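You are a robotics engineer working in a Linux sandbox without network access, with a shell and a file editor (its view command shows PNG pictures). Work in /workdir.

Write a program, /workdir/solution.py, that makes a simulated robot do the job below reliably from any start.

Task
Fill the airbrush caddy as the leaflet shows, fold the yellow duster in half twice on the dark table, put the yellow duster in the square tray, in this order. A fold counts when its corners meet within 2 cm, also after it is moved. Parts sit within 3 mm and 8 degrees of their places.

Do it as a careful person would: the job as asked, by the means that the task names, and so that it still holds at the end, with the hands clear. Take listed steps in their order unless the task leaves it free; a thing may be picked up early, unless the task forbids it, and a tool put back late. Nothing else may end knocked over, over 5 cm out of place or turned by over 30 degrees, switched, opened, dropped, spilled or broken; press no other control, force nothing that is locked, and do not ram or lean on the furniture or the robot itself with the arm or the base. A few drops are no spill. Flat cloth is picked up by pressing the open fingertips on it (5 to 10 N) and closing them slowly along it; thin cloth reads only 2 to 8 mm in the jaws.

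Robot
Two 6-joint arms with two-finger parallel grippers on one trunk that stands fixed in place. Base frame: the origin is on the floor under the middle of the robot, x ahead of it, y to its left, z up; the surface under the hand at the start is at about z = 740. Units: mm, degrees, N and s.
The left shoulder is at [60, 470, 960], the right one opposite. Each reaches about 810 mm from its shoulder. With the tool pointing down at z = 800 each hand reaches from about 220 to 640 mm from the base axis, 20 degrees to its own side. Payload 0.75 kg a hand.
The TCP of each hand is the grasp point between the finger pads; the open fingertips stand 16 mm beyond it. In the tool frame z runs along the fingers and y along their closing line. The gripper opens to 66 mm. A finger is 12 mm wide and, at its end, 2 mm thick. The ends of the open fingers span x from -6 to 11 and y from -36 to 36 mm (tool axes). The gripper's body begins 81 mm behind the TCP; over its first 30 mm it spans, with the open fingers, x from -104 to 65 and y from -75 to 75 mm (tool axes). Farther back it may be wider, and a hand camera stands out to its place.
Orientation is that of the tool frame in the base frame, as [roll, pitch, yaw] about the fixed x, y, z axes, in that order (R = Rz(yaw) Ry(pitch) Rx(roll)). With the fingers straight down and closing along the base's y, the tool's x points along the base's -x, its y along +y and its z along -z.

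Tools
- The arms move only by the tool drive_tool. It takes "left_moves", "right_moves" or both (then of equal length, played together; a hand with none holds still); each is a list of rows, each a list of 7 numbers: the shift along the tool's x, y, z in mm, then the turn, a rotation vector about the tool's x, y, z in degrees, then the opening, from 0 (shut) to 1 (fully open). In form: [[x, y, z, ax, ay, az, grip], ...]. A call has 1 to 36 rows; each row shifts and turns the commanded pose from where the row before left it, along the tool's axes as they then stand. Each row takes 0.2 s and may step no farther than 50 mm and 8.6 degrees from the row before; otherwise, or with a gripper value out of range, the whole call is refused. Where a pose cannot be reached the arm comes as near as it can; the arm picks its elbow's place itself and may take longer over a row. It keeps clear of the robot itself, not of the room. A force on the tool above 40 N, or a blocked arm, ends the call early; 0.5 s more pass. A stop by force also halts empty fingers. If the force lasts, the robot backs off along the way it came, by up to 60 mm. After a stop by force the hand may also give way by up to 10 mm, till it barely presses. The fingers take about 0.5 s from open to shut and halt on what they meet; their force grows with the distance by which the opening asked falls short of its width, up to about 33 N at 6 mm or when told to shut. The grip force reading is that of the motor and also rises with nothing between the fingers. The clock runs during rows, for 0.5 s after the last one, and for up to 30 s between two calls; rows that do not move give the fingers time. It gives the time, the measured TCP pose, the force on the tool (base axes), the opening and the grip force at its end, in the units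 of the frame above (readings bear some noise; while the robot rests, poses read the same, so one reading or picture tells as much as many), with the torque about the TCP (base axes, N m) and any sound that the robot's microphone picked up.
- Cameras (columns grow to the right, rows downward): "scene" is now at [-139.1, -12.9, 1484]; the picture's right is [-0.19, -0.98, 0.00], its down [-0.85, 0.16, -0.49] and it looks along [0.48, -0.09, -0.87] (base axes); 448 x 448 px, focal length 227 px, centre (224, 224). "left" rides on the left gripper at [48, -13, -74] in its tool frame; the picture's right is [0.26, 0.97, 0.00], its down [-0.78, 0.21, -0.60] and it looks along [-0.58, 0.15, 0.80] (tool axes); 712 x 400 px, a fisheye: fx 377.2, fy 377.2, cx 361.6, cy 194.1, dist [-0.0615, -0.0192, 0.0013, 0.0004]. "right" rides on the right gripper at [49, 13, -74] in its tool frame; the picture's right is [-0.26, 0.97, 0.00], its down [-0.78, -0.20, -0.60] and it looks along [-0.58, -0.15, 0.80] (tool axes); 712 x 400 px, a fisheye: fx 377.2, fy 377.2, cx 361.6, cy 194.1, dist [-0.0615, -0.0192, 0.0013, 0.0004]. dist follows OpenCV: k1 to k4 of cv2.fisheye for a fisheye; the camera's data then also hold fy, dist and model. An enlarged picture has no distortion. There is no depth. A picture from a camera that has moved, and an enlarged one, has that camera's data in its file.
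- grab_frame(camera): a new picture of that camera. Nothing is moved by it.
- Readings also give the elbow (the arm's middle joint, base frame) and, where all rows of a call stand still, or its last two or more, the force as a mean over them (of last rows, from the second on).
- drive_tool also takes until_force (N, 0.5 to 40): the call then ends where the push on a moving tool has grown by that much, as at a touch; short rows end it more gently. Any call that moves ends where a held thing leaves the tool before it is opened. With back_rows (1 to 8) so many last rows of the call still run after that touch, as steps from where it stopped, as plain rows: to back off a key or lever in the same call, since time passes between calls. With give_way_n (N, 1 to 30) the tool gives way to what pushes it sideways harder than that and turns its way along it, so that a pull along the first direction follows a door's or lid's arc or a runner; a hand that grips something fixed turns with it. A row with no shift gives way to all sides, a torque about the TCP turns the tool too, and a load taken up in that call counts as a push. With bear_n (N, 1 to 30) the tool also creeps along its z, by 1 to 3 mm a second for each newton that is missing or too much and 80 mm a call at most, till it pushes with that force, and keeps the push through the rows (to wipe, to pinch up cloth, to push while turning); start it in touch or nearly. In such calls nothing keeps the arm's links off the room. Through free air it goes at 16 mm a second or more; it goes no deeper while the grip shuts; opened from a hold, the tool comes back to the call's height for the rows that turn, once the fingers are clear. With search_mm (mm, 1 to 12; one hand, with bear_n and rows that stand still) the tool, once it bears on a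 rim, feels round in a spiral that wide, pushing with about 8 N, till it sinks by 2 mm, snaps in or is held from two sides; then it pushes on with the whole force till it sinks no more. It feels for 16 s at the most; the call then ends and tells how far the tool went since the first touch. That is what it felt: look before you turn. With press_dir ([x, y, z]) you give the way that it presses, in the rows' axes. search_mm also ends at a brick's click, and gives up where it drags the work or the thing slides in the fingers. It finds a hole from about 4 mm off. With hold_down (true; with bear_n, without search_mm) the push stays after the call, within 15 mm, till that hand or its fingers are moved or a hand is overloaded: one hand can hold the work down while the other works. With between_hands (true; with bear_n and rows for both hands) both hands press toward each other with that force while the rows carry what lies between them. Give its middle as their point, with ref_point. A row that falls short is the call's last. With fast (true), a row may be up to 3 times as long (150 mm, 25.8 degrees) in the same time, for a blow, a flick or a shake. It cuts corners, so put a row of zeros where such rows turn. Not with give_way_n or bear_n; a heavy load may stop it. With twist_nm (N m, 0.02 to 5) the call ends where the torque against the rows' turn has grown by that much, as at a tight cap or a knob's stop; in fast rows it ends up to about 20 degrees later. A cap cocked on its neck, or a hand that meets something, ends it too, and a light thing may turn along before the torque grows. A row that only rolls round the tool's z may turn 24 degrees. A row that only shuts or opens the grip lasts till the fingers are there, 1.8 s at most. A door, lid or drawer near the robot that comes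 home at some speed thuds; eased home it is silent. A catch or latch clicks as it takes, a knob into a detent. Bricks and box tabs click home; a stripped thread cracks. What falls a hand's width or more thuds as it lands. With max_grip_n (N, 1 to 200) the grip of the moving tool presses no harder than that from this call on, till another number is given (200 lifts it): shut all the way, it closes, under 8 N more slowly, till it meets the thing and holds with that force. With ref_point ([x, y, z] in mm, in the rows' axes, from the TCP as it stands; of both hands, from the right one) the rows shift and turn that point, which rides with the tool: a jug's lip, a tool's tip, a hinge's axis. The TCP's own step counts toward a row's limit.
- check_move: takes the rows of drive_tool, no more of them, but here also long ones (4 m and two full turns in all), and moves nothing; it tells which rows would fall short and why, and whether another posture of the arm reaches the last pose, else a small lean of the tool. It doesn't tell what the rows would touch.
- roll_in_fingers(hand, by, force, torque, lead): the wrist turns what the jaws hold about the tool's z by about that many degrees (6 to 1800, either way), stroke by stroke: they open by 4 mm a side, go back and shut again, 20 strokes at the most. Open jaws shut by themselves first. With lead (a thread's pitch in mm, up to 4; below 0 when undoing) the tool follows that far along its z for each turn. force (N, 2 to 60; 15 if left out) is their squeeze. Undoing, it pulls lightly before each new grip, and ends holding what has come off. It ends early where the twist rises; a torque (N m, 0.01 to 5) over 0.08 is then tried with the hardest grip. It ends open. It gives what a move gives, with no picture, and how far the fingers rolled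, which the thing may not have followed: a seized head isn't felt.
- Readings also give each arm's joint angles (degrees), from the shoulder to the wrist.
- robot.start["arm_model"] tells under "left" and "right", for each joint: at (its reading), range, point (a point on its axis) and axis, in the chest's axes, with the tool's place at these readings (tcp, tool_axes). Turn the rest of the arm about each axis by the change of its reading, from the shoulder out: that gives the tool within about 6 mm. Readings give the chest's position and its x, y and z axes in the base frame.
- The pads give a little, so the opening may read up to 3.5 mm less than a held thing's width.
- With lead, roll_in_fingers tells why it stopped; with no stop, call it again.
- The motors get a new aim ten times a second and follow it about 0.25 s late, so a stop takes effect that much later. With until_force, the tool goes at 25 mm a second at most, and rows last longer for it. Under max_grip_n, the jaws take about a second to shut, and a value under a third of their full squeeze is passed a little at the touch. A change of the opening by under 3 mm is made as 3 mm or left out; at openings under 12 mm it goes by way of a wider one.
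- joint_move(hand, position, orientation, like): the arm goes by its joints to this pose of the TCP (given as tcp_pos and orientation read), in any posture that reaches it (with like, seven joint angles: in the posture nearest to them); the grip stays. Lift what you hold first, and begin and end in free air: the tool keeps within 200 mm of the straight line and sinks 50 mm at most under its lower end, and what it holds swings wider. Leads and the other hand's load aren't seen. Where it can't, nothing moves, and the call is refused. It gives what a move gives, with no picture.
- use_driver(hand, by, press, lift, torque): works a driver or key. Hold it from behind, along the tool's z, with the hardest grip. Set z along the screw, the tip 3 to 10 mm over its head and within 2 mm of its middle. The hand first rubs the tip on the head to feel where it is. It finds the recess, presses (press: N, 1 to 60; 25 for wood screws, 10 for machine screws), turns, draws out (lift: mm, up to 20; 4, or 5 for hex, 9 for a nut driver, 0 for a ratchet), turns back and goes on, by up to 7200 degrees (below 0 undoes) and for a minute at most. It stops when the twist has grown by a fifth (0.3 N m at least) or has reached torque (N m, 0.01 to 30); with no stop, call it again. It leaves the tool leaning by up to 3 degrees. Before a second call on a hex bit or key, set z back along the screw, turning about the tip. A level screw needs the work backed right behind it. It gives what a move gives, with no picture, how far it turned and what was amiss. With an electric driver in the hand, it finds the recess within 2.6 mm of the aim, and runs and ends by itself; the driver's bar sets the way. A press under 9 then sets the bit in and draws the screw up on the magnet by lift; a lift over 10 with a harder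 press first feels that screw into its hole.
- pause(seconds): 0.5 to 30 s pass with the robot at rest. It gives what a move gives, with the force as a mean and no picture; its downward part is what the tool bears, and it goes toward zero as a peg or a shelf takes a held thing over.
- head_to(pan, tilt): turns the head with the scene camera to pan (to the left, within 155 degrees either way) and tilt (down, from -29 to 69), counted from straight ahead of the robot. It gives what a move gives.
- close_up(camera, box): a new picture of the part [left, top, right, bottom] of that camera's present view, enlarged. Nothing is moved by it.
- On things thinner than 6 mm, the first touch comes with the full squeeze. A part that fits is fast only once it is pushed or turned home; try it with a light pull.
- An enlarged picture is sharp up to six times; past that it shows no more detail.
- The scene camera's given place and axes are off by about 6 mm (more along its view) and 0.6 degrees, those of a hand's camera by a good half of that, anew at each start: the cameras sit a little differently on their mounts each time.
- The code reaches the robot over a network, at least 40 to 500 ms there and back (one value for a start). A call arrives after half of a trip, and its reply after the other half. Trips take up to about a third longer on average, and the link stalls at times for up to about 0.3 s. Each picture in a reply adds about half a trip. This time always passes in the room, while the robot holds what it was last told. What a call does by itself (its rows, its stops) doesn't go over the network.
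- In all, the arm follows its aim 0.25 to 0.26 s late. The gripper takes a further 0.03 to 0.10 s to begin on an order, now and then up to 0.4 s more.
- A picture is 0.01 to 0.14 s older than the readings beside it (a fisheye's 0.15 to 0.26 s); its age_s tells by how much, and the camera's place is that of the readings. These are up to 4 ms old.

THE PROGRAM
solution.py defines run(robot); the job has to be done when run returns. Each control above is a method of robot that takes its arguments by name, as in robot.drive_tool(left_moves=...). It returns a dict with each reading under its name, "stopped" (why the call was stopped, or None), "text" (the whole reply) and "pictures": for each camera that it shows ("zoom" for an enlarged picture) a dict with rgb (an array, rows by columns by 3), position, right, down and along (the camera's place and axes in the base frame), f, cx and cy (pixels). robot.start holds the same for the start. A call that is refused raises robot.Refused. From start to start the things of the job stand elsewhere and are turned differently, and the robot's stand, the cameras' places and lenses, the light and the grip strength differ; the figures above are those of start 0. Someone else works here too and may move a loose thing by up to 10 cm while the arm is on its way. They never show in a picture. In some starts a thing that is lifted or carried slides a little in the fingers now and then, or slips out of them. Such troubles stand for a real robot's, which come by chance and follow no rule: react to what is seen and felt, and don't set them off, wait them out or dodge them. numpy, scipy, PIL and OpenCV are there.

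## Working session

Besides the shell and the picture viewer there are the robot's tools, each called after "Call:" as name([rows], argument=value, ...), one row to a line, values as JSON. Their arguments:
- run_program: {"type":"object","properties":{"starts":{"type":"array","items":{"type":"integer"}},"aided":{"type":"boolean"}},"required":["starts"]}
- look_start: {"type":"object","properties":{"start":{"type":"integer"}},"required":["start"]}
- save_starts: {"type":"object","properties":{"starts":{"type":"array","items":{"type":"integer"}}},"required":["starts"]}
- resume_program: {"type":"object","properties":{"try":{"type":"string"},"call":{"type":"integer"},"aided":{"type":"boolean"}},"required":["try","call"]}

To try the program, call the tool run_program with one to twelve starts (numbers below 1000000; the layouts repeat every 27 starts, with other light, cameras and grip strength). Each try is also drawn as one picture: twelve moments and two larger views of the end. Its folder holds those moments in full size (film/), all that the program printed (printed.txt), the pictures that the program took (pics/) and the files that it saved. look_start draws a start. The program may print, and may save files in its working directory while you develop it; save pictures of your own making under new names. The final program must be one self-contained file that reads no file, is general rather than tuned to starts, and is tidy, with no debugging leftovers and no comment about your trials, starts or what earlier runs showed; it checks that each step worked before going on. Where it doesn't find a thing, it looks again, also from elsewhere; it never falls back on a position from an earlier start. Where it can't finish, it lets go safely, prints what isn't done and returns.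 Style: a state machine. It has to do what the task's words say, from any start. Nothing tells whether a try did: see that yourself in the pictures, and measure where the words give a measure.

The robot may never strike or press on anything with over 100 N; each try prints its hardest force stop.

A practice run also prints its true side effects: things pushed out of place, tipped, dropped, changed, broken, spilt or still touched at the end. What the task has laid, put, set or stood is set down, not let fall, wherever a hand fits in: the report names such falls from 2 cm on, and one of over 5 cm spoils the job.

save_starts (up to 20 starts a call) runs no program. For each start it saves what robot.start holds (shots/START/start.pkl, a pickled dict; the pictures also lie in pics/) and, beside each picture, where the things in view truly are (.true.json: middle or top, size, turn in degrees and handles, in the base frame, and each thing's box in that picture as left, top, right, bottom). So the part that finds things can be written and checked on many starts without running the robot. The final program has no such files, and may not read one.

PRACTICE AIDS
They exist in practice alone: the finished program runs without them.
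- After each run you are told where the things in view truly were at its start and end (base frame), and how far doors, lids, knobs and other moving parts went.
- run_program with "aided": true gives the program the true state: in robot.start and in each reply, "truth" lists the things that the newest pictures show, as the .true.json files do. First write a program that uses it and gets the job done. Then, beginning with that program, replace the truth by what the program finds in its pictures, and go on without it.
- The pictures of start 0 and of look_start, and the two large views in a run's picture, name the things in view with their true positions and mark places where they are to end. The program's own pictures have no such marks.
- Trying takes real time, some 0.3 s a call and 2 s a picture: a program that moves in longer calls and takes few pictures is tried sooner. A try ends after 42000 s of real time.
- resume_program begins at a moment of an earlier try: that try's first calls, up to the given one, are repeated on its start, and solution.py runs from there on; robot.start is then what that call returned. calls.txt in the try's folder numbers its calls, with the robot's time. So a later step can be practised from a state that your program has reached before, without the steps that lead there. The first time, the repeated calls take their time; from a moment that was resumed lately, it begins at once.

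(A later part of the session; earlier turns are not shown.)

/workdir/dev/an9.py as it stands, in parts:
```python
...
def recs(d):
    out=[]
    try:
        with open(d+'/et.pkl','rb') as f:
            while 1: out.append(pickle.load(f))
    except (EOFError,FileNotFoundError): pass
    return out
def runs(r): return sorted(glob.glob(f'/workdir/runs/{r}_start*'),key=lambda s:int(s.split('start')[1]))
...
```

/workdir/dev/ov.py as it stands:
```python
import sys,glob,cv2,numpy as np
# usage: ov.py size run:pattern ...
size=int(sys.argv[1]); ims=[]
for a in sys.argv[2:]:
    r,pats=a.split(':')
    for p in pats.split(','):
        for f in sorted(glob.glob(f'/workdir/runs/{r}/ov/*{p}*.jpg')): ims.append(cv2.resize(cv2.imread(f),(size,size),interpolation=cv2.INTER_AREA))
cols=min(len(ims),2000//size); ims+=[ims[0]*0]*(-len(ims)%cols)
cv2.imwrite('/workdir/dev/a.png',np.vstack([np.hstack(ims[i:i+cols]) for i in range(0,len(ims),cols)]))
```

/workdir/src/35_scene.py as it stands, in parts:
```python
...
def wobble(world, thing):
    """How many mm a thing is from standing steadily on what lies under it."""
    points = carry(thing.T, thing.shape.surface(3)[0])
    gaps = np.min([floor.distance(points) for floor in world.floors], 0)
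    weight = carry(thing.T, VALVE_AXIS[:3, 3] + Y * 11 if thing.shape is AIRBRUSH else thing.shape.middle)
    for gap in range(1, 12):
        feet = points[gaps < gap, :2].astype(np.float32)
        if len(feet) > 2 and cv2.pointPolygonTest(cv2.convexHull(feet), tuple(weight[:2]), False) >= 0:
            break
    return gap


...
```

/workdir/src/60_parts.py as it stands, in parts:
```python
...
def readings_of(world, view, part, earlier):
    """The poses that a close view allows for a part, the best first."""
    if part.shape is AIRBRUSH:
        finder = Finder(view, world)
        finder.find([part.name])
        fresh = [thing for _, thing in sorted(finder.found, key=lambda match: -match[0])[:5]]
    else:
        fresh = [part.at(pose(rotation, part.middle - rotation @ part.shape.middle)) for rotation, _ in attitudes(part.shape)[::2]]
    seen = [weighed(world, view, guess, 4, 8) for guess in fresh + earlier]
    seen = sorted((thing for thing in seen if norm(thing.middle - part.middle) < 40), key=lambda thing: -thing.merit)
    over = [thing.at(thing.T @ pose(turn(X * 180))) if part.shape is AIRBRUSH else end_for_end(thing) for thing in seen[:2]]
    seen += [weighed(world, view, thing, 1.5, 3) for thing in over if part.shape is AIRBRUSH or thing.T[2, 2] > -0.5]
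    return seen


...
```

```bash
tail -n +62 /tmp/bash_jobs.1000/f53c4a39cb0f/stdout | cut -c1-150
```

```text
043_start1705 OLD [21 82s]   examined airbrush 1.09 0.97 [345.23 226.35 757.02  -0.08  -0.01   1.  ] [345.19 226.2  756.7   -0.05  -0.    -1.  ] 2
   NEW   examined airbrush 1.07 0.93 [341.17 227.44 756.27   0.02   0.     1.  ] [340.63 226.94 757.87  -0.04   0.05  -1.  ]
   NEW   examined airbrush 1.09 0.97 [345.23 226.35 757.02  -0.08  -0.01   1.  ] [345.19 226.2  756.7   -0.05  -0.    -1.  ]
043_start1710 OLD [24 109s]   examined airbrush 1.05 0.93 [370.01 279.1  756.92  -0.06  -0.02   1.  ] [371.9  281.95 758.06  -0.15   0.04  -0.99] 3
   NEW   examined airbrush 0.96 0.82 [369.63 280.64 758.2    0.03  -0.06   1.  ] [369.31 280.73 759.03  -0.02   0.08  -1.  ]
   NEW   examined airbrush 1.01 0.92 [371.86 281.92 758.11  -0.15  -0.05   0.99] [371.9  281.95 758.06  -0.15   0.04  -0.99]
   NEW   examined airbrush 1.04 0.93 [370.01 279.1  756.92  -0.06  -0.02   1.  ] [371.9  281.95 758.06  -0.15   0.04  -0.99]
043_start1739 OLD [24 115s]   examined airbrush 1.09 1.0 [420.6  289.34 757.2   -0.05  -0.03   1.  ] [420.63 289.03 757.25  -0.1    0.02  -0.99] 3
   NEW   examined airbrush 1.02 0.99 [419.07 288.88 757.79   0.03  -0.04   1.  ] [416.03 289.35 766.17  -0.47  -0.09   0.88]
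   NEW   examined airbrush 1.09 1.01 [420.6  289.34 757.2   -0.05  -0.03   1.  ] [420.63 289.03 757.25  -0.1    0.02  -0.99]
   NEW   examined airbrush 1.09 1.0 [420.6  289.34 757.2   -0.05  -0.03   1.  ] [420.63 289.03 757.25  -0.1    0.02  -0.99]
043_start1744 OLD [19 75s]   examined airbrush 1.07 0.72 [374.85 188.34 760.5   -0.27  -0.09   0.96] [374.66 186.72 761.08   0.28   0.12  -0.95] 1
   NEW   examined airbrush 1.02 0.72 [374.85 188.34 760.5   -0.27  -0.09   0.96] [374.66 186.72 761.08   0.28   0.12  -0.95]
043_start1773 OLD [21 93s]   examined airbrush 1.08 0.95 [321.68 337.09 758.15  -0.17  -0.06   0.98] [321.71 337.08 757.91  -0.14   0.03  -0.99] 2
   NEW   examined airbrush 1.02 0.87 [320.14 335.97 758.     0.03  -0.05   1.  ] [316.72 337.19 767.33  -0.52  -0.11   0.85]
   NEW   examined airbrush 1.08 0.93 [321.68 337.09 758.15  -0.17  -0.06   0.98] [321.73 337.14 757.97  -0.14   0.03  -0.99]
043_start1774 OLD [21 85s]   examined airbrush 1.09 0.97 [433.02 176.08 756.28  -0.03   0.     1.  ] [433.18 175.66 756.73  -0.06   0.01  -1.  ] 2
   NEW   examined airbrush 1.07 0.93 [429.3  176.46 757.96   0.03  -0.05   1.  ] [429.17 176.42 758.34  -0.03   0.06  -1.  ]
   NEW   examined airbrush 1.09 0.97 [433.02 176.08 756.28  -0.03   0.     1.  ] [433.18 175.66 756.73  -0.06   0.01  -1.  ]
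043_start1802 OLD [19 66s]   examined airbrush 1.14 0.78 [292.23 128.68 756.44   0.29  -0.25   0.92] [293.48 135.05 762.34   0.23  -0.3   -0.93] 1
   NEW   examined airbrush 1.13 0.78 [292.83 128.63 755.9    0.09  -0.24   0.97] [293.53 132.14 758.1   -0.36   0.28   0.89]
043_start1806 OLD [24 103s]   examined airbrush 1.03 0.96 [328.83 190.5  758.08  -0.14  -0.02   0.99] [328.43 188.51 756.6   -0.02   0.02  -1.  ] 3
   NEW   examined airbrush 0.96 0.91 [325.77 188.24 758.     0.03  -0.05   1.  ] [323.83 189.45 763.13  -0.37  -0.11   0.92]
   NEW   examined airbrush 1.02 0.97 [328.83 190.5  758.08  -0.14  -0.02   0.99] [328.43 188.51 756.6   -0.02   0.02  -1.  ]
   NEW   examined airbrush 1.03 0.96 [328.83 190.5  758.08  -0.14  -0.02   0.99] [328.43 188.51 756.6   -0.02   0.02  -1.  ]
043_start1810 OLD [21 88s]   examined airbrush 1.07 0.97 [387.93 180.98 757.09  -0.08  -0.01   1.  ] [388.35 181.98 758.55  -0.16   0.02  -0.99] 2
   NEW   examined airbrush 1.03 1.0 [383.85 180.21 758.56   0.02  -0.07   1.  ] [381.87 181.46 764.12  -0.4   -0.09   0.91]
   NEW   examined airbrush 1.07 0.96 [387.93 180.98 757.09  -0.08  -0.01   1.  ] [387.9  180.87 756.94  -0.07   0.01  -1.  ]
043_start1835 OLD [19 71s]   examined airbrush 1.01 0.63 [426.96 224.31 760.92  -0.29  -0.09   0.95] [427.49 224.19 759.47   0.27   0.1   -0.96] 1
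   NEW   examined airbrush 0.96 0.68 [426.96 224.31 760.92  -0.29  -0.09   0.95] [427.49 224.19 759.47   0.27   0.1   -0.96]
043_start1843 OLD [21 87s]   examined airbrush 1.02 0.9 [394.31  25.02 746.91  -0.01  -0.01   1.  ] [394.22  25.03 746.84   0.03   0.    -1.  ] 2
   NEW   examined airbrush 0.95 0.87 [392.64  25.84 748.27  -0.04  -0.04   1.  ] [392.5   25.67 748.03   0.02   0.06  -1.  ]
   NEW   examined airbrush 1.02 0.89 [394.31  25.02 746.91  -0.01  -0.01   1.  ] [394.22  25.03 746.84   0.03   0.    -1.  ]
043_start1858 OLD [21 86s]   examined airbrush 1.03 0.69 [327.36 176.47 757.43  -0.1   -0.01   0.99] [327.16 176.02 756.6   -0.05   0.01  -1.  ] 2
   NEW   examined airbrush 0.98 0.78 [323.92 175.6  758.39   0.02  -0.06   1.  ] [323.37 176.01 759.94  -0.02   0.09  -1.  ]
   NEW   examined airbrush 1.03 1.01 [327.91 177.8  759.45  -0.2   -0.02   0.98] [324.39 175.27 756.82   0.24  -0.02   0.97]
    End('22 drive_tool')
044_start20010 OLD [21 88s]   examined airbrush 1.1 0.93 [361.62 175.12 756.85  -0.06  -0.01   1.  ] [361.8  175.78 757.38  -0.1    0.03  -0.99] 2
   NEW   examined airbrush 1.16 0.99 [358.77 175.19 757.28  -0.09   0.03   1.  ] [357.22 176.89 763.25  -0.48   0.06   0.88]
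   NEW   examined airbrush 1.15 0.93 [358.77 175.19 757.28  -0.09   0.03   1.  ] [361.8  175.78 757.38  -0.1    0.03  -0.99]
044_start20042 OLD [19 67s]   examined airbrush 1.1 0.8 [385.02 293.89 755.55  -0.44  -0.05   0.89] [382.66 294.28 761.96   0.68  -0.26   0.68] 1
   NEW   examined airbrush 1.1 0.91 [385.02 293.89 755.55  -0.44  -0.05   0.89] [385.58 297.48 757.2   -0.11   0.1   -0.99]
   NEW   examined airbrush 1.11 0.91 [384.9  295.96 755.16  -0.48  -0.03   0.88] [385.58 297.48 757.2   -0.11   0.1   -0.99]
044_start20070 OLD [21 88s]   examined airbrush 1.04 0.94 [379.91 284.93 758.19  -0.17  -0.06   0.98] [379.89 284.42 757.08  -0.08   0.03  -1.  ] 2
   NEW   examined airbrush 1.03 0.88 [378.33 283.14 756.34   0.04  -0.     1.  ] [377.83 282.92 757.64  -0.04   0.05  -1.  ]
   NEW   examined airbrush 1.07 1.04 [379.94 285.03 758.26  -0.17  -0.05   0.98] [380.1  282.45 758.8    0.22  -0.08   0.97]
    End('22 drive_tool')
044_start20111 OLD [21 87s]   examined airbrush 1.05 0.92 [341.7  181.77 759.17  -0.19  -0.02   0.98] [341.05 180.32 756.6   -0.05  -0.    -1.  ] 2
   NEW   examined airbrush 0.99 0.95 [337.69 180.04 758.34   0.03  -0.06   1.  ] [336.19 181.14 762.58  -0.34  -0.09   0.94]
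   NEW   examined airbrush 1.05 0.92 [341.7  181.77 759.17  -0.19  -0.02   0.98] [341.05 180.32 756.6   -0.05  -0.    -1.  ]
044_start20115 OLD [21 83s]   examined airbrush 1.05 0.93 [330.96 132.81 756.73  -0.07  -0.01   1.  ] [330.79 132.53 756.35  -0.02   0.01  -1.  ] 2
   NEW   examined airbrush 1.02 0.89 [329.31 134.37 756.28   0.02   0.     1.  ] [328.8  133.46 757.76  -0.04   0.05  -1.  ]
   NEW   examined airbrush 1.04 0.93 [330.97 132.8  756.73  -0.07  -0.01   1.  ] [330.74 132.45 756.22  -0.01   0.01  -1.  ]
044_start20144 OLD [24 111s]   examined airbrush 1.07 0.96 [378.32 230.55 756.36  -0.    -0.     1.  ] [378.48 230.4  756.85  -0.07   0.    -1.  ] 3
   NEW   examined airbrush 1.07 0.88 [375.87 230.19 757.28  -0.06  -0.03   1.  ] [376.43 232.6  755.95  -0.02  -0.    -1.  ]
   NEW   examined airbrush 1.09 0.96 [379.21 231.87 759.61  -0.21  -0.02   0.98] [378.5  230.36 756.92  -0.07   0.01  -1.  ]
044_start20174 OLD [31 113s]   examined airbrush 1.1 0.99 [425.86 284.14 756.77  -0.06  -0.01   1.  ] [428.24 289.18 758.31  -0.15   0.02  -0.99] 3
   NEW   examined airbrush 1.11 0.9 [426.83 286.26 756.35   0.05  -0.     1.  ] [426.15 286.22 758.36  -0.05   0.06  -1.  ]
044_start20202 OLD [24 105s]   examined airbrush 1.04 1.03 [279.68 369.15 755.53  -0.27  -0.09   0.96] [276.6  368.81 757.4    0.08   0.01   1.  ] 3
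   NEW   examined airbrush 1.07 1.0 [277.84 367.68 753.21  -0.36  -0.01   0.93] [276.6  368.81 757.4    0.08   0.01   1.  ]
   NEW   examined airbrush 1.11 1.08 [279.44 366.97 753.91  -0.54   0.05   0.84] [276.82 367.66 755.68  -0.14  -0.07   0.99]
   NEW   examined airbrush 1.07 1.05 [279.44 366.97 753.91  -0.54   0.05   0.84] [276.82 367.66 755.68  -0.14  -0.07   0.99]
044_start20233 OLD [21 92s]   examined airbrush 0.87 0.61 [403.19 187.   757.59  -0.08   0.03  -1.  ] [403.42 186.2  757.19  -0.15   0.08   0.99] 2
   NEW   examined airbrush 1.08 0.88 [401.69 185.64 756.36  -0.    -0.02   1.  ] [401.58 185.8  756.32   0.1   -0.03  -0.99]
044_start20262 OLD [21 90s]   examined airbrush 1.08 0.98 [336.29 274.62 756.39  -0.04   0.01   1.  ] [336.42 273.99 756.79  -0.07   0.01  -1.  ] 2
   NEW   examined airbrush 1.07 0.96 [332.92 272.79 756.28   0.04   0.     1.  ] [332.83 272.24 756.4   -0.04   0.    -1.  ]
   NEW   examined airbrush 1.1 0.99 [336.29 274.62 756.39  -0.04   0.01   1.  ] [336.42 273.99 756.79  -0.07   0.01  -1.  ]
044_start20290 OLD [28 110s]   examined airbrush 1.07 0.93 [396.95 274.12 758.27  -0.17  -0.05   0.98] [396.92 273.35 756.63  -0.06   0.01  -1.  ] 2
   NEW   examined airbrush 0.98 0.82 [392.69 270.95 758.24  -0.07  -0.06   1.  ] [392.51 271.03 758.69   0.03   0.07  -1.  ]
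   NEW   examined airbrush 1.06 0.93 [396.95 274.12 758.27  -0.17  -0.05   0.98] [396.92 273.35 756.63  -0.06   0.01  -1.  ]
044_start20318 OLD [23 100s]   examined airbrush 0.85 0.83 [308.59 146.89 758.04  -0.01  -0.16   0.99] [307.97 147.46 759.78  -0.3    0.01  -0.96] 3
   NEW   examined airbrush 1.01 0.84 [308.68 147.11 757.39  -0.15  -0.18   0.97] [308.67 147.07 757.32  -0.17   0.04  -0.98]
   NEW   examined airbrush 0.95 0.82 [308.68 147.11 757.39  -0.15  -0.18   0.97] [308.67 147.07 757.32  -0.17   0.04  -0.98]

real	15m1.572s
user	14m29.962s
sys	0m4.979s
```

```bash
cd /workdir/dev; sed -i 's/VALVE_AXIS\[:3, 3\] + Y \* 11/VALVE_AXIS[:3, 3] + Y * 12/' ../src/35_scene.py; sed -i 's/"""The poses that a close view allows for a part, the best first."""/"""The poses that a close view allows for a part."""/' ../src/60_parts.py; cat an20.py; cat drv/util.py | head -80
```

```text
from an9 import *
for pat in sys.argv[1].split(','):
  for d in runs(pat):
    R=recs(d); L=open(d+'/notes.txt').read().split('\n')
    if not R: print(d[-14:],'none'); continue
    P=R[0]['P']; out=[]; a=0
    f=lambda k:P[k[:-1]][int(k[-1])] if k[-1].isdigit() and k[:-1] in P and isinstance(P[k[:-1]],tuple) else P[k]
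    for r in R:
        c=r['c']; t=r['tag']
        if c is None: continue
        if t=='half': out.append(f"half n{v((c[2]-c[1])[:2])} f{v((c[3]-c[0])[:2])}")
        if t=='2 before': e=r['extra']['edges'][0]; out.append(f"e{v((e-c[1])[:2])}")
        if t=='3 laid':
            y=r['T'][1][:3,1]; a=np.arctan2(y[1],y[0]); a=(a+np.pi)%np.pi-np.pi
        Rm=np.array([[np.cos(a),np.sin(a)],[-np.sin(a),np.cos(a)]]); g=lambda k:v(Rm@(c[k]-c[0])[:2])
        if t=='3 laid': out.append(f"tip{v(Rm@(r['tips'][1]-c[0])[:2])} j{r['jaws'][1]}")
        if t in('2 left','quarter','stowed','rumpled'):
            o=f"{t.split()[-1][0].upper()} {g(3)}{g(1)}{g(2)} ALL {np.linalg.norm(c[:,None]-c,axis=-1).max():.0f}"
            if not out or o!=out[-1]: out.append(o)
    print('==',d[-4:],*[f'{k}={f(k)}' for k in sys.argv[2].split(',') if k],*dict.fromkeys([l.split('] ',1)[1][8:60] for l in L if ('TROUBLE' in l and 'fill' not in l) or 'CRASH' in l])); print('   ',' | '.join(out))

def dump(rgb, tag):
    _state['n'] += 1; os.makedirs('ov', exist_ok=True); name = f"{_state['calls']:03d}_{_state['n']:03d}"
    im = rgb[:, :, ::-1].copy(); cv2.putText(im, name + ' ' + tag, (5, 22), 0, .6, (0, 255, 0), 2); cv2.imwrite(f'ov/{name}_c_{tag.replace(" ", "_")}.jpg', im)
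def tell(r, tag):
    d = truth_things(r).get('yellow duster')
    if d:
        c = np.array(d['own_corners'])
        note('TRUTH', tag, str(c.astype(int).tolist()), d.get('lies_open'), d.get('top_z'), 'pairs', norm(c[0] - c[3]), norm(c[1] - c[2]), 'all', norm(c[:, None] - c).max())
def handsnap(arm, tag, points=None):
    v = arm.look(frame_at(carry(arm.T, (0, 0, 16)), 55) if points is None else points); dump(v.rgb, tag); return v
def cloth_look(job, tag):
    view = job.look_over(job.world.duster.middle - 100 * Y); tell(_last[0], tag)
    pickle.dump(dict(rgb=view.rgb, f=view.f, centre=view.centre, T=view.T, balance=view.balance), open(f'{tag}.pkl', 'wb'))
    job.world.duster = d = Cloth(view); note('cloth', d.corners[:, :2].ravel(), d.area, d.whole)
    dump(job.head.glance(frame_at(d.middle, 140)).rgb, tag); return view
_last = [None]; _job = [None]; _call2 = Link.call
def _keep(self, c, **k):
    _last[0] = r = _call2(self, c, **k); return r
Link.call = _keep
def snap(job, tag, half=160):
    dump(job.head.glance(frame_at((job.world.tray.middle if 'tray' in _state else job.world.duster.middle) + 40 * Z - 20 * X, half)).rgb, tag); tell(_last[0], tag)
def wall(tag): note('WALL', tag, time.strftime('%H:%M:%S'))
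def clear_duster(robot):
    wall('start'); job = Job(robot); job.survey(); d = job.world.duster
    hull = cv2.convexHull(np.float32(d.outline[:, :2]))
    on = [n for n, p in job.world.parts.items() if cv2.pointPolygonTest(hull, tuple(map(float, p.middle[:2])), True) > -38]
    note('ON', str(on))
    Job.waiting = property(lambda self: [n for n in self.PARTS if n in on and n not in self.placed and self.failures[n] < 4])
    job.run(job.fill); cloth_look(job, 'cleared')
    job.alone(job.arms[0]); calibrate_over_duster(job.world, job.arms[0], 2); job.alone(job.arms[1])
    return job

def quiet(f):
    import traceback
    try: f()
    except Exception as e: note('CRASH', traceback.format_exc()[-700:])
```

```bash
cd /workdir/dev; cat drv/c11.py; cat rect.py; sed -n '/\[4[0-9][0-9] /p' ../runs/044_start20174/notes.txt | cut -c1-170 | sed -n '20,75p'
```

```text
def mark(view, tag, points):
    im = view.rgb.copy()
    for k, (u, v) in enumerate(view.project(np.array(points))): cv2.circle(im, (int(np.clip(u, -99, 9999)), int(np.clip(v, -99, 9999))), 5, [(0, 255, 255), (255, 0, 255), (255, 0, 0), (255, 0, 0)][k], 2)
    dump(im, f'{_stage[0]} {tag}')
def probe(tag, arms=(), extra=None, size=85):
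    job = _job[0]; tag = f'{_stage[0]} {tag}'
    if not arms: dump(job.head.glance(frame_at(at_height(np.mean([tips(a) for a in job.arms if not a.parked] or [job.world.duster.middle], 0), 60), 170)).rgb, tag)
    for arm in arms: dump(arm.look(frame_at(at_height(tips(arm), 5), size)).rgb, tag)
    record(job, tag, extra)
def record(job, tag, extra=None):
    tell(_last[0], tag); d = truth_things(_last[0]).get('yellow duster')
    with open('et.pkl', 'ab') as f: pickle.dump(dict(tag=tag, c=d and np.array(d['own_corners']) + getattr(job, 'offset', 0), top=d and d.get('top_z'), tips=np.array([tips(a) for a in job.arms]), T=[a.T for a in job.arms], jaws=[a.opening for a in job.arms], P={}, extra=extra), f)
def seen(job, view):
    d = job.world.duster; tag = {0: 'flat', 1: 'half', 2: 'quarter', None: 'rumpled'}[d.folds]
    if norm(d.middle - job.world.tray.middle) < 80: tag = 'stowed'
    t = truth_things(_last[0]).get('yellow duster')
    if d.folds == 0 and t: job.offset = (d.corners.mean(0) - np.mean(t['own_corners'], 0)) * (1, 1, 0)
    pickle.dump(dict(rgb=view.rgb, f=view.f, centre=view.centre, T=view.T, balance=view.balance), open(f"{tag}_{_state['calls']}.pkl", 'wb'))
    note('cloth', tag, d.corners[:, :2].ravel(), d.size, d.area, d.whole, 'tray', job.world.tray.middle); record(job, tag); wall(tag)
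    dump(job.head.glance(frame_at(d.middle, 150)).rgb, tag); _stage[0] = str((d.folds or 0) + 1)
def on_duster(job):
    d = job.world and job.world.duster
    if not d: return []
    hull = cv2.convexHull(np.float32(d.outline[:, :2]))
    return [n for n, p in job.world.parts.items() if cv2.pointPolygonTest(hull, tuple(map(float, p.middle[:2])), True) > -38]
_t0 = time.time(); _n = [0, 0]
def cloth_only():
    Job.review = lambda self: self.see_duster
    Job.waiting = property(lambda self: [n for n in self.PARTS if n not in self.placed and self.failures[n] < 4 and (n in on_duster(self) or any(a.held and a.held.name == n for a in self.arms))])
def run(robot):
    wall('start'); n = _n[0] = int(os.getcwd().split('start')[-1].split('_')[0]) if 'start' in os.getcwd() else 0
    resumed = robot.start['time_s'] > 5
    if 3000 <= n < 4000: Job.see_duster = lambda self: self.finish
    elif 4000 <= n < 20000: cloth_only()
    variant(n)
    if resumed:
        import glob
        t = robot.start['time_s']; best = None
        for d in sorted(glob.glob(f'/workdir/runs/0*_start{n}')):
            if d == os.getcwd() or not os.path.exists(d + '/notes.txt'): continue
            for m in re.finditer(r'\[(\d+) (\d+)s\] STATE (\w+)', open(d + '/notes.txt').read()):
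                if abs(int(m[2]) - t) < 6 and best is None and m[3] != 'see_duster': best = (f'{d}/jobs/{m[1]}.pkl', m[3])
        note('RESUME', str(best), t); job = _job[0] = load_job(robot, best[0]); _last[0] = robot.start; _stage[0] = str(job.world.duster.folds + 1)
        record(job, ['flat', 'half', 'quarter'][job.world.duster.folds]); quiet(lambda: job.run(getattr(job, best[1])))
    else:
        job = _job[0] = Job(robot); quiet(lambda: job.run(job.survey))
    wall('end')
# usage: rect.py tag RUN[,RUN] : the head's glance that was dumped under a tag, seen from above, with a 20 mm grid and the true corners
from an9 import *
import cv2,json,os
tag=sys.argv[1]; ims=[]; S=float(sys.argv[3]) if len(sys.argv)>3 else 2.0; H=100
for pat in sys.argv[2].split(','):
  for d in (runs(pat) if '_' not in pat else ['/workdir/runs/'+pat]):
    fs=sorted(glob.glob(d+f'/ov/*c_{tag}.jpg')); R=[r for r in recs(d) if r['tag']==tag and r['c'] is not None]
    if not fs or not R: continue
    ref=cv2.resize(cv2.imread(fs[-1]),(48,48),interpolation=cv2.INTER_AREA).astype(float); best=None
    for p in sorted(glob.glob(d+'/pics/*_zoom.png'))[-130:]:
        im=cv2.imread(p,cv2.IMREAD_REDUCED_COLOR_8); e=np.abs(cv2.resize(im,(48,48),interpolation=cv2.INTER_AREA)-ref)[6:].mean()
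        if best is None or e<best[0]: best=(e,p)
    im=cv2.imread(best[1]); J=json.load(open(best[1][:-3]+'json')); c=R[-1]['c']
    Rm=np.array([J['right'],J['down'],J['along']]); g=np.arange(-H*S,H*S)/S
    def warp(m):
        W=np.dstack([m[0]-g[:,None]+0*g,m[1]-g[None]+0*g[:,None],np.full((len(g),)*2,744.)]); L=(W-J['position'])@Rm.T
        return cv2.remap(im,np.float32(L[...,0]/L[...,2]*J['f']+J['cx']),np.float32(L[...,1]/L[...,2]*J['f']+J['cy']),cv2.INTER_CUBIC)
    m=c.mean(0)[:2]+((62,60) if tag=='quarter' else (0,0))
    for _ in range(3):
        o=warp(m).astype(float); k=np.argwhere((o[...,2]-o[...,0]>70)&(o[...,1]-o[...,0]>50)); m=m-(k.mean(0)/S-H)
    o=warp(m)
    for t in range(0,int(2*H*S),int(20*S)): o[t]=o[t]*0.75; o[:,t]=o[:,t]*0.75
    cv2.putText(o,f"{d[-4:]} {np.linalg.norm(c[:,None]-c,axis=-1).max():.0f}",(4,18),0,0.6,(0,255,0),2); ims.append(o)
cols=min(len(ims),int(2000//(2*H*S))); ims+=[ims[0]*0]*(-len(ims)%cols)
cv2.imwrite('/workdir/dev/a.png',np.vstack([np.hstack(ims[i:i+cols]) for i in range(0,len(ims),cols)]))
[419 903s] press [ 0.32 -0.69 -0.25  5.2   3.6  10.5 ]
[421 908s] through [-4.  0.] [ 0.46  0.68 -0.66 66.  ]
[422 910s] through [-4.  0.] [-0.26  1.48  2.68 66.  ]
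[422 910s] STATE see_duster
[430 916s] tray match 1.0 [ 526. -288.  740.]
[430 916s]   search tray [-1.78  1.05  0.24 -0.1  -0.03  0.6 ] 0.93 120
[430 916s] cloth quarter [ 389.62 -126.32  527.38 -123.33  525.37   -7.66  401.64   -9.65] [141. 122.] 15101.5 True tray [ 524.22 -286.93  751.24]
[430 916s] TRUTH quarter [[386, -133, 741], [390, -125, 744], [398, -124, 745], [395, -119, 741]] 0.25 783.0 pairs 16.64 8.12 all 16.64
[430 916s] WALL quarter 20:14:55
[431 916s] notch 0 0
[431 916s] STATE stow
[433 924s] edge right [-6.84 -0.13  0.  ]
[434 926s] through [8.   2.08] [-0.18 -1.97 -2.98 44.  ]
[436 928s] TRUTH 3 before [[386, -133, 741], [390, -125, 744], [398, -124, 745], [395, -119, 741]] 0.25 783.0 pairs 16.64 8.12 all 16.64
[436 928s] tilts 2.08 7.15 [ 38.  65.  40.  10.  73. -52.  38.  67.  35.  14.  81. -52.]
[437 930s] press [-1.04 -0.5  -0.46  6.    4.   16.5 ]
[438 934s] closed [ 1.86 -0.16  0.87 -3.3  -4.6  17.3   6.8  25.7 ]
[439 936s] through [8.   2.08] [-1.57 -0.34 -4.68  6.2 ]
[440 938s] through [8.   2.08] [0.4  1.   1.69 6.2 ]
[440 938s] TROUBLE stow a pose is out of reach
[440 938s] STATE free_duster
[442 942s] STATE see_duster
[450 948s] tray match 1.0 [ 526. -288.  740.]
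[450 948s]   search tray [-1.77  1.05  0.24 -0.11 -0.03  0.6 ] 0.93 120
[450 948s] cloth quarter [ 405.71 -149.41  540.45 -112.21  507.29   -7.59  385.56  -35.77] [140.78 123.06] 14557.5 True tray [ 524.22 -286.93  751.24]
[450 948s] TRUTH quarter [[403, -157, 741], [404, -147, 744], [415, -143, 746], [407, -141, 741]] 0.24 779.0 pairs 16.49 11.87 all 19.1
[450 948s] WALL quarter 20:17:49
[451 948s] notch 0 0
[451 948s] STATE stow
[453 956s] edge right [-16.02  -4.08   0.  ]
[454 959s] through [4.   2.08] [-1.21 -0.02 -1.27 44.  ]
[455 960s] TRUTH 3 before [[403, -157, 741], [404, -147, 744], [415, -143, 746], [407, -141, 741]] 0.24 779.0 pairs 16.49 11.87 all 19.1
[455 960s] tilts 2.08 4.77 [ 40.  65.  39.   7.  77. -62.  40.  65.  40.   9.  81. -63.]
[456 962s] press [ 0.02 -1.09 -0.45 -1.3  -1.9  16.2 ]
[457 966s] closed [-1.27  0.65  0.9  -3.4  -2.2  17.    8.1  28.1 ]
[458 968s] through [4.   2.08] [-1.14 -0.99 -5.19  6.2 ]
[459 969s] through [4.   2.08] [-0.04 -0.53  2.    6.5 ]
[459 969s] TROUBLE stow a pose is out of reach
[459 969s] STATE free_duster
[461 974s] STATE see_duster
[469 980s] tray match 1.0 [ 526. -288.  740.]
[469 980s]   search tray [-1.77  1.05  0.24 -0.11 -0.03  0.6 ] 0.93 120
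[469 980s] cloth quarter [ 397.73 -153.42  527.46 -111.2   494.28   -9.59  374.55  -40.79] [136.45 125.82] 14623.0 True tray [ 524.22 -286.93  751.24]
[469 980s] TRUTH quarter [[395, -161, 741], [397, -149, 744], [408, -146, 746], [399, -145, 741]] 0.23 776.0 pairs 16.49 11.58 all 20.47
[469 980s] WALL quarter 20:20:27
[470 980s] notch 0 0
[470 980s] STATE stow
[472 989s] edge right [-17.05  -5.02   0.  ]
[473 991s] through [4.   2.08] [ -4.74  -3.06 -11.03  44.  ]
[475 993s] TRUTH 3 before [[395, -161, 741], [397, -149, 744], [408, -146, 746], [399, -145, 741]] 0.23 776.0 pairs 16.49 11.58 all 20.47
[475 993s] tilts 2.08 7.15 [ 41.  63.  44.   7.  75. -64.  40.  65.  39.  10.  84. -64.]
[476 995s] press [-1.04 -1.21 -0.65  4.9   3.   15.6 ]
[477 999s] closed [-0.54  0.56  0.77 -2.9  -2.4  16.    4.7  32.8 ]
[478 1001s] through [4.   2.08] [-0.18 -0.44 -1.97  4.7 ]
[479 1008s] through [4. 0.] [-0.21 -0.49  0.03  4.3 ]
[480 1015s] through [4. 0.] [0.37 0.23 0.89 4.3 ]
```

```bash
cd /workdir/dev; cat an9.py; cat > an40.py <<'EOF'
from an9 import *
for d in runs(sys.argv[1]):
    R=recs(d); out=[]
    for r in R:
        c=r['c']; t=r['tag']
        if c is None: continue
        if t in('half','2 taken','2 towed','2 half down','2 laid','2 left'):
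            w=lambda a:'('+','.join(f'{x:.0f}' for x in a)+')'
            out.append(f"{t[-5:]} n{w(c[2]-c[1])}f{w(c[3]-c[0])}")
    print(d[-4:],' '.join(out))
EOF
python an40.py 044; python an40.py 043
```

```text
import pickle,glob,sys,re,numpy as np
np.set_printoptions(linewidth=200,suppress=True,precision=0)
def recs(d):
    out=[]
    try:
        with open(d+'/et.pkl','rb') as f:
            while 1: out.append(pickle.load(f))
    except (EOFError,FileNotFoundError): pass
    return out
def runs(r): return sorted(glob.glob(f'/workdir/runs/{r}_start*'),key=lambda s:int(s.split('start')[1]))
def v(a): return '('+','.join(f'{x:.0f}' for x in a)+')'
if __name__=='__main__':
  for d in runs(sys.argv[1]):
    R=recs(d); P=R[0]['P']; print('==',d.split('start')[1],*[f'{k}={P[k]}' for k in sys.argv[3].split(',')]); L=open(d+'/notes.txt').read().split('\n')
    print('   ',[l.split('] ',1)[1][:70] for l in L if 'TROUBLE' in l or 'STOPPED' in l and 'held' not in l or 'not seen' in l or 'CRASH' in l])
    for r in R:
        c=r['c']
        if c is None or not re.match(sys.argv[2],r['tag']): continue
        if r['tag'][0] in '1h': print('  ',r['tag'].ljust(9),'near',v(c[2]-c[1]),'far',v(c[3]-c[0]),' c2-tip',v(c[2]-r['tips'][0]),v(c[3]-r['tips'][1]),np.round(r['jaws'],1).tolist())
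        else: print('  ',r['tag'].ljust(9),v(c[0]),*[v(c[k]-c[0]) for k in(3,2,1)],'ALL',round(np.linalg.norm(c[:,None]-c,axis=-1).max()),np.round(r['jaws'],1).tolist())
0010 half n(8,6,2)f(-5,14,2) taken n(7,-2,7)f(-3,14,2) towed n(6,1,10)f(12,6,0)  down n(6,2,8)f(12,6,0)  laid n(6,-1,11)f(13,4,0)  left n(4,1,2)f(13,4,0)
0042 half n(4,2,2)f(-7,2,2) taken n(1,-12,9)f(-6,2,2) towed n(-2,-6,6)f(8,4,-2)  down n(-4,-6,8)f(8,4,-2)  laid n(0,1,2)f(9,3,-1)  left n(1,4,2)f(9,3,0)
0070 half n(9,8,2)f(-3,17,2) taken n(11,-1,7)f(-3,17,2) towed n(10,0,11)f(15,2,0)  down n(10,1,9)f(15,2,0)  laid n(11,-2,6)f(15,2,0)  left n(9,3,3)f(15,2,0)
0111 half n(11,4,2)f(-1,15,2) taken n(10,-3,7)f(-1,16,2) towed n(9,-2,10)f(12,5,-1)  down n(9,-1,9)f(12,5,-1)  laid n(4,0,10)f(13,2,-1)  left n(6,0,2)f(12,3,0)
0115 half n(7,3,2)f(-3,7,2) taken n(8,-5,3)f(-3,7,2) towed n(8,-4,6)f(11,3,-1)  down n(10,-3,4)f(12,3,-1)  laid n(6,-5,9)f(12,2,-1)  left n(2,7,4)f(12,2,0)
0144 half n(8,8,2)f(-3,13,3) taken n(5,2,5)f(-4,14,4) towed n(4,4,5)f(13,4,0)  down n(4,4,6)f(14,4,0)  laid n(5,3,5)f(14,4,0)  left n(5,4,2)f(14,4,0)
0174 half n(7,9,2)f(-4,16,3) taken n(10,-4,14)f(-4,17,4) towed n(6,-4,15)f(8,15,0)  down n(8,-4,15)f(8,15,0)  laid n(9,-4,14)f(10,14,0)  left n(9,2,2)f(10,14,0)
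0202 half n(7,6,2)f(-2,16,4) taken n(3,3,6)f(-2,16,4) towed n(2,2,4)f(12,4,0)  down n(1,3,5)f(12,4,0)  laid n(2,3,4)f(12,3,0)  left n(3,2,2)f(12,3,0)
0233 half n(9,3,2)f(-1,14,2) taken n(7,-2,5)f(0,14,1) towed n(4,-2,8)f(11,5,-1)  down n(6,-2,8)f(11,5,-1)  laid n(7,-4,10)f(12,3,-1)  left n(2,0,2)f(11,3,0)
0262 half n(8,6,2)f(-3,13,4) taken n(5,3,6)f(-2,13,4) towed n(9,0,4)f(19,2,1)  down n(8,2,3)f(19,2,1)  laid n(0,8,13)f(20,-1,1)  left n(-5,16,0)f(20,-1,0)
0290 half n(6,4,2)f(-3,13,2) taken n(4,0,4)f(-3,13,2) towed n(4,0,5)f(12,3,-1)  down n(5,1,5)f(12,3,-1)  laid n(5,0,6)f(13,1,0)  left n(-2,3,1)f(13,1,0)
0318 half n(5,10,2)f(-6,13,2) taken n(8,-1,4)f(-5,13,2) towed n(10,-3,9)f(16,3,0)  down n(9,-1,9)f(16,3,0)  laid n(3,3,14)f(17,2,0)  left n(1,12,1)f(17,2,0)
1705 half n(5,9,2)f(-8,7,3) taken n(5,4,3)f(-8,8,3) towed n(5,3,4)f(12,4,-1)  down n(5,4,5)f(12,3,-1)  laid n(4,5,4)f(13,2,0)  left n(2,5,2)f(12,2,0)
1710 half n(9,5,2)f(-3,16,3) taken n(3,1,3)f(-3,16,4) towed n(3,1,3)f(11,4,0)  down n(2,2,3)f(11,4,0)  laid n(3,2,4)f(12,3,-1)  left n(5,-1,2)f(12,3,0)
1739 half n(4,5,2)f(-8,9,3) taken n(4,3,3)f(-7,9,3) towed n(4,2,5)f(13,3,0)  down n(4,3,5)f(13,3,0)  laid n(5,2,3)f(14,2,0)  left n(5,0,3)f(14,2,0)
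1744 half n(11,2,2)f(-1,14,2) taken n(6,0,5)f(-1,15,2) towed n(5,0,8)f(12,4,-1)  down n(6,1,6)f(12,4,0)  laid n(5,0,7)f(13,3,0)  left n(4,1,2)f(13,3,0)
1773 half n(6,8,2)f(-5,14,3) taken n(3,2,4)f(-4,14,2) towed n(2,2,5)f(13,4,0)  down n(3,3,5)f(13,4,0)  laid n(4,2,4)f(13,3,0)  left n(2,4,2)f(13,3,0)
1774 half n(12,5,2)f(-1,16,3) taken n(6,-4,8)f(-1,17,4) towed n(5,-4,10)f(12,4,0)  down n(9,-5,9)f(12,4,0)  laid n(4,-5,10)f(12,2,0)  left n(1,8,1)f(12,2,0)
1802 half n(10,7,2)f(-2,16,2) taken n(6,0,7)f(-2,16,4) towed n(5,-1,7)f(11,6,-1)  down n(5,0,7)f(11,6,-1)  laid n(7,-2,7)f(13,5,-1)  left n(5,1,2)f(13,5,0)
1806 half n(9,7,2)f(-2,15,3) taken n(3,3,3)f(-2,15,3) towed n(2,2,4)f(12,4,0)  down n(2,3,3)f(12,4,0)  laid n(2,3,4)f(12,3,0)  left n(0,3,2)f(12,3,0)
1810 half n(8,4,2)f(-3,14,4) taken n(11,-5,14)f(-2,15,5) towed n(11,-7,13)f(13,3,0)  down n(12,-6,13)f(13,3,0)  laid n(10,-7,12)f(13,2,0)  left n(2,4,2)f(13,2,0)
1835 half n(10,0,1)f(0,13,2) taken n(1,-8,4)f(0,13,2) towed n(4,-11,3)f(10,4,-1)  down n(4,-10,2)f(10,3,-1)  laid n(-2,-2,0)f(10,2,-1)  left n(1,-3,1)f(10,2,0)
1843 half n(7,7,2)f(-8,10,2) taken n(47,22,76)f(-7,11,2)  left n(-1,15,0)f(-11,10,5) half n(-7,15,0)f(-11,10,5) taken n(7,13,4)f(-11,10,6) towed n(8,13,4)f(16,3,0)  down n(6,14,6)f(16,3,0)  laid n(10,11,5)f(16,2,0)  left n(-5,16,-1)f(16,2,0)
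1858 half n(10,4,3)f(-2,15,2) taken n(5,-2,10)f(-2,15,2) towed n(8,-3,8)f(8,8,-1)  down n(7,-1,6)f(8,8,-1)  laid n(4,-1,9)f(9,6,-1)  left n(4,1,2)f(9,7,-1)
```

```bash
cd /workdir/dev; ls ../runs/044_start20262/ov/*c_* | sed 's/.*ov\///' | tr '\n' ' '; python ov.py 480 044_start20262:c_half,c_2_left,c_2_laid,c_quarter,c_stowed 044_start20318:c_half,c_2_laid,c_quarter,c_stowed 044_start20115:c_half,c_2_laid,c_quarter,c_stowed
```

```text
297_111_c_flat.jpg 320_122_c_1_edge.jpg 321_123_c_1_edge.jpg 332_124_c_1_corner.jpg 332_125_c_1_corner.jpg 334_126_c_1_corner.jpg 335_127_c_1_corner.jpg 343_128_c_1_laid.jpg 344_129_c_1_laid.jpg 357_131_c_half.jpg 359_132_c_2_edge.jpg 366_133_c_2_under.jpg 371_134_c_2_corner.jpg 371_135_c_2_corner.jpg 373_136_c_2_corner.jpg 378_137_c_2_laid.jpg 396_139_c_quarter.jpg 398_140_c_3_edge.jpg 419_141_c_stowed.jpg 
```

View /workdir/dev/a.png

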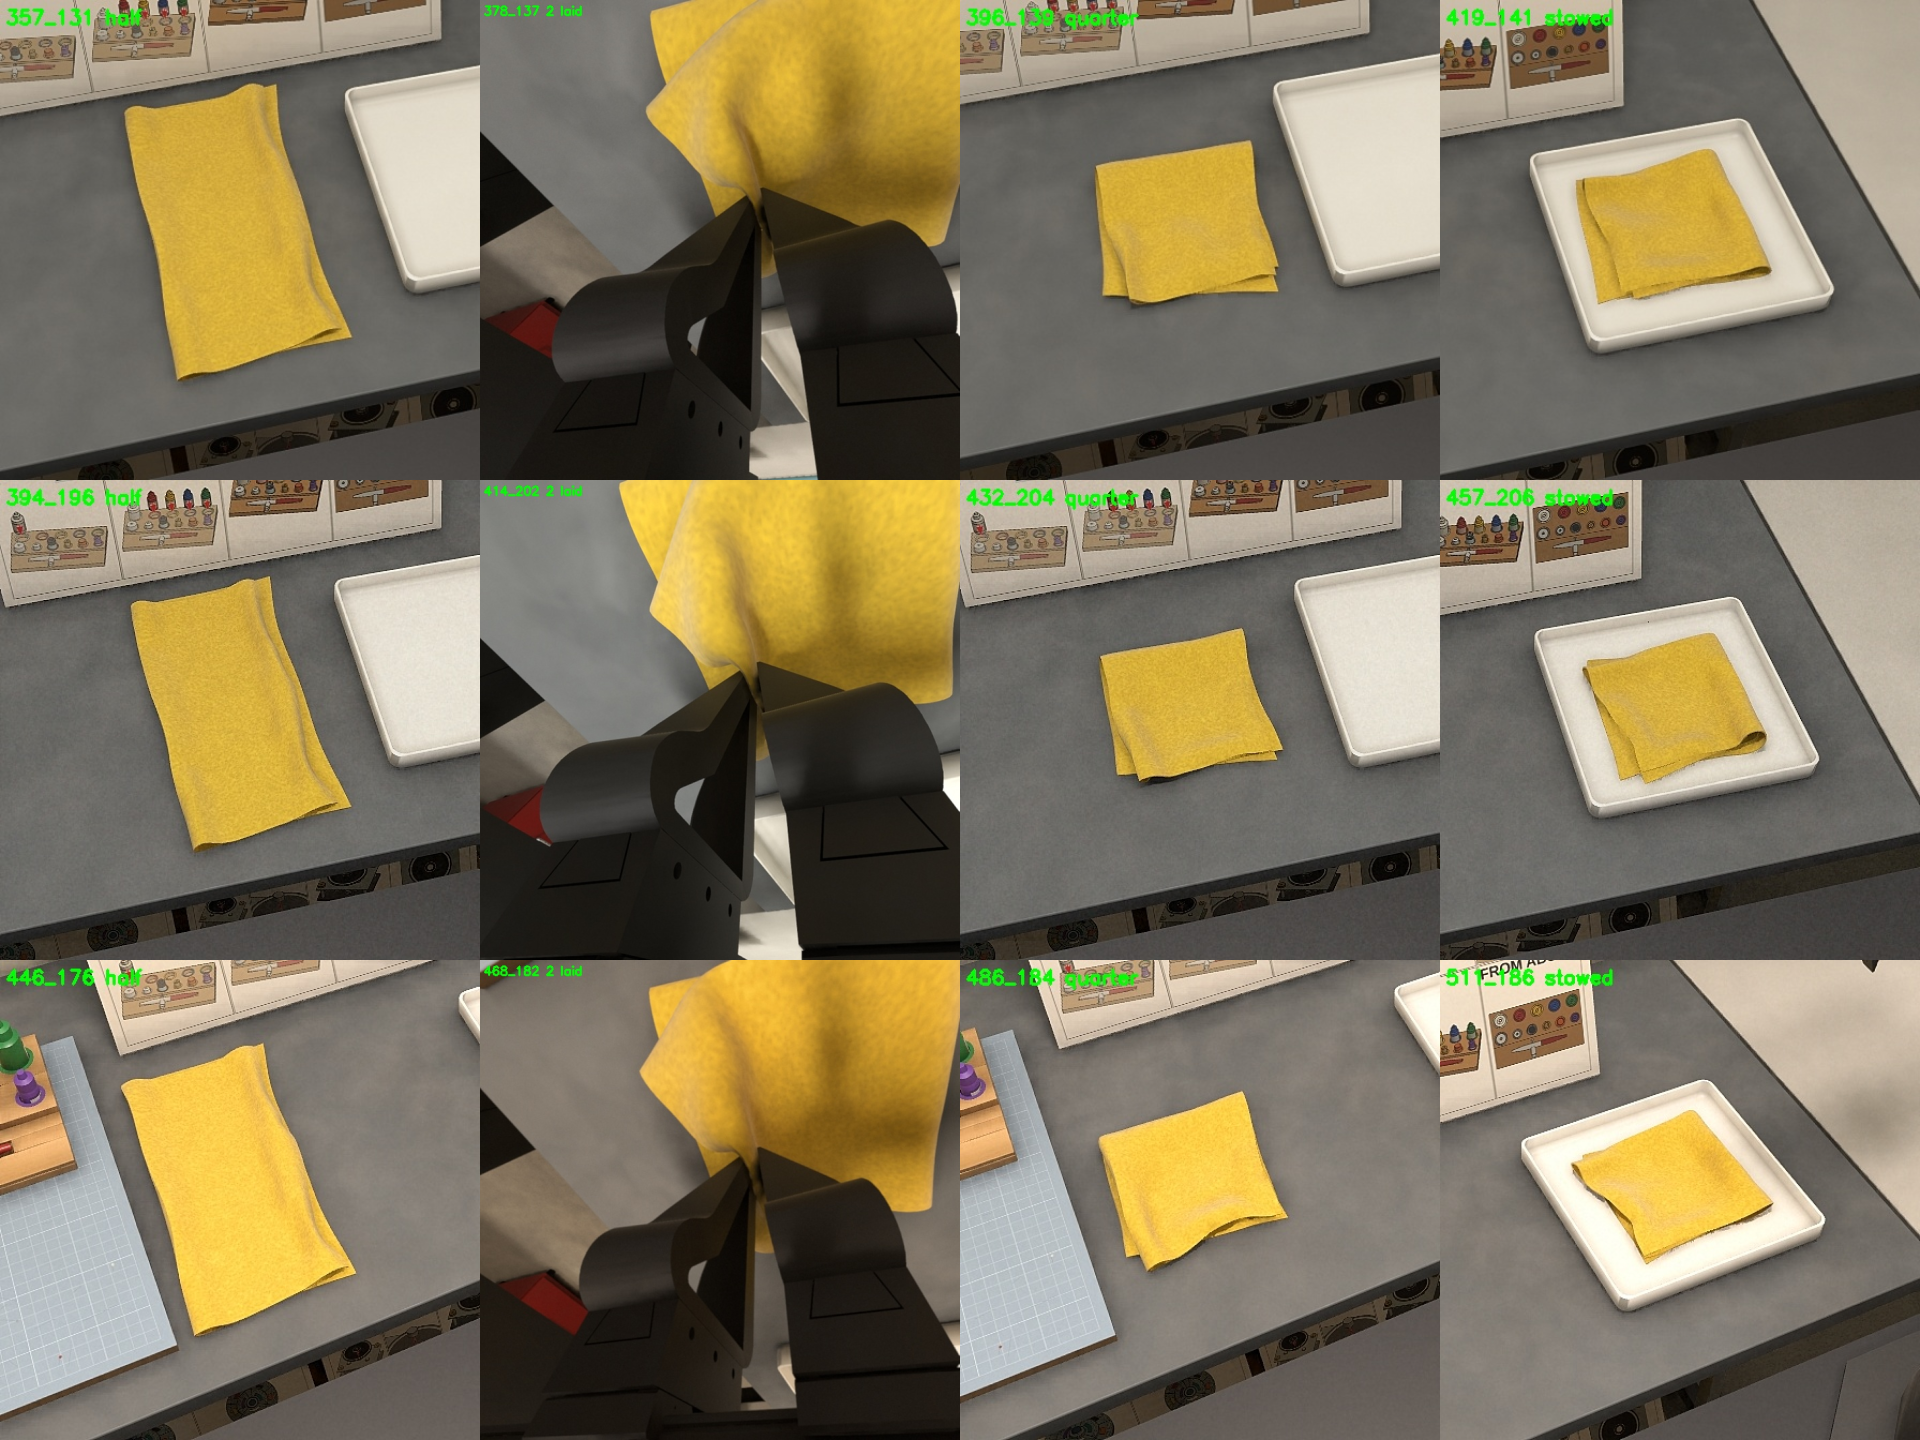

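```bash
cd /workdir/dev; cat > an41.py <<'EOF'
from an9 import *
n=np.linalg.norm
for d in runs(sys.argv[1]):
    R=recs(d); out=[]
    for r in R:
        c=r['c']; t=r['tag']
        if c is None: continue
        if t in('flat','1 before','1 half down','1 laid','half'):
            out.append(f"{t[-6:]} 01={n(c[0]-c[1]):.0f} 23={n(c[2]-c[3]):.0f}"+(f" 12={n(c[1]-c[2]):.0f} 03={n(c[0]-c[3]):.0f}" if t=='flat' else ''))
        if t=='1 laid': out.append(f"tips {n(r['tips'][0]-r['tips'][1]):.0f} z{c[2,2]:.0f},{c[3,2]:.0f}")
    print(d[-4:],' | '.join(out))
EOF
python an41.py 044; python an41.py 043 | head -5
```

```text
0010 flat 01=260 23=260 12=263 03=263 | before 01=260 23=260 | f down 01=260 23=239 | 1 laid 01=260 23=243 | tips 171 z764,770 | half 01=261 23=248
0042 flat 01=260 23=260 12=263 03=263 | before 01=260 23=260 | f down 01=261 23=227 | 1 laid 01=260 23=231 | tips 172 z764,784 | half 01=260 23=249
0070 flat 01=261 23=261 12=263 03=263 | before 01=261 23=261 | f down 01=260 23=235 | 1 laid 01=260 23=238 | tips 171 z760,779 | half 01=261 23=248
0111 flat 01=260 23=260 12=263 03=263 | before 01=260 23=260 | f down 01=260 23=234 | 1 laid 01=260 23=238 | tips 168 z763,769 | half 01=260 23=248
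0115 flat 01=260 23=260 12=263 03=263 | before 01=260 23=260 | f down 01=261 23=234 | 1 laid 01=260 23=241 | tips 173 z765,777 | half 01=260 23=250
0144 flat 01=261 23=261 12=263 03=263 | before 01=261 23=261 | f down 01=261 23=235 | 1 laid 01=260 23=241 | tips 173 z764,769 | half 01=260 23=249
0174 flat 01=260 23=260 12=263 03=263 | before 01=260 23=260 | f down 01=261 23=234 | 1 laid 01=260 23=240 | tips 173 z764,779 | half 01=260 23=249
0202 flat 01=261 23=261 12=263 03=263 | before 01=261 23=261 | f down 01=260 23=239 | 1 laid 01=260 23=245 | tips 173 z765,772 | half 01=260 23=251
0233 flat 01=260 23=257 12=263 03=262 | before 01=260 23=257 | f down 01=261 23=229 | 1 laid 01=260 23=236 | tips 165 z762,776 | half 01=260 23=250
0262 flat 01=261 23=261 12=263 03=263 | before 01=261 23=261 | f down 01=260 23=234 | 1 laid 01=261 23=248 | tips 173 z770,773 | half 01=261 23=250
0290 flat 01=260 23=260 12=263 03=263 | before 01=260 23=260 | f down 01=260 23=238 | 1 laid 01=260 23=240 | tips 169 z763,770 | half 01=260 23=252
0318 flat 01=261 23=261 12=263 03=263 | before 01=261 23=261 | f down 01=261 23=241 | 1 laid 01=261 23=245 | tips 169 z762,772 | half 01=260 23=249
1705 flat 01=260 23=260 12=263 03=263 | before 01=260 23=260 | f down 01=260 23=236 | 1 laid 01=261 23=242 | tips 169 z763,773 | half 01=260 23=247
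1710 flat 01=260 23=260 12=263 03=263 | before 01=260 23=260 | f down 01=260 23=238 | 1 laid 01=260 23=245 | tips 175 z767,773 | half 01=261 23=249
1739 flat 01=261 23=261 12=263 03=263 | before 01=261 23=261 | f down 01=260 23=234 | 1 laid 01=261 23=238 | tips 173 z764,777 | half 01=260 23=248
1744 flat 01=260 23=260 12=263 03=263 | before 01=260 23=260 | f down 01=260 23=237 | 1 laid 01=261 23=237 | tips 170 z764,773 | half 01=261 23=249
1773 flat 01=261 23=261 12=263 03=263 | before 01=261 23=261 | f down 01=261 23=235 | 1 laid 01=260 23=245 | tips 174 z765,773 | half 01=260 23=248
```

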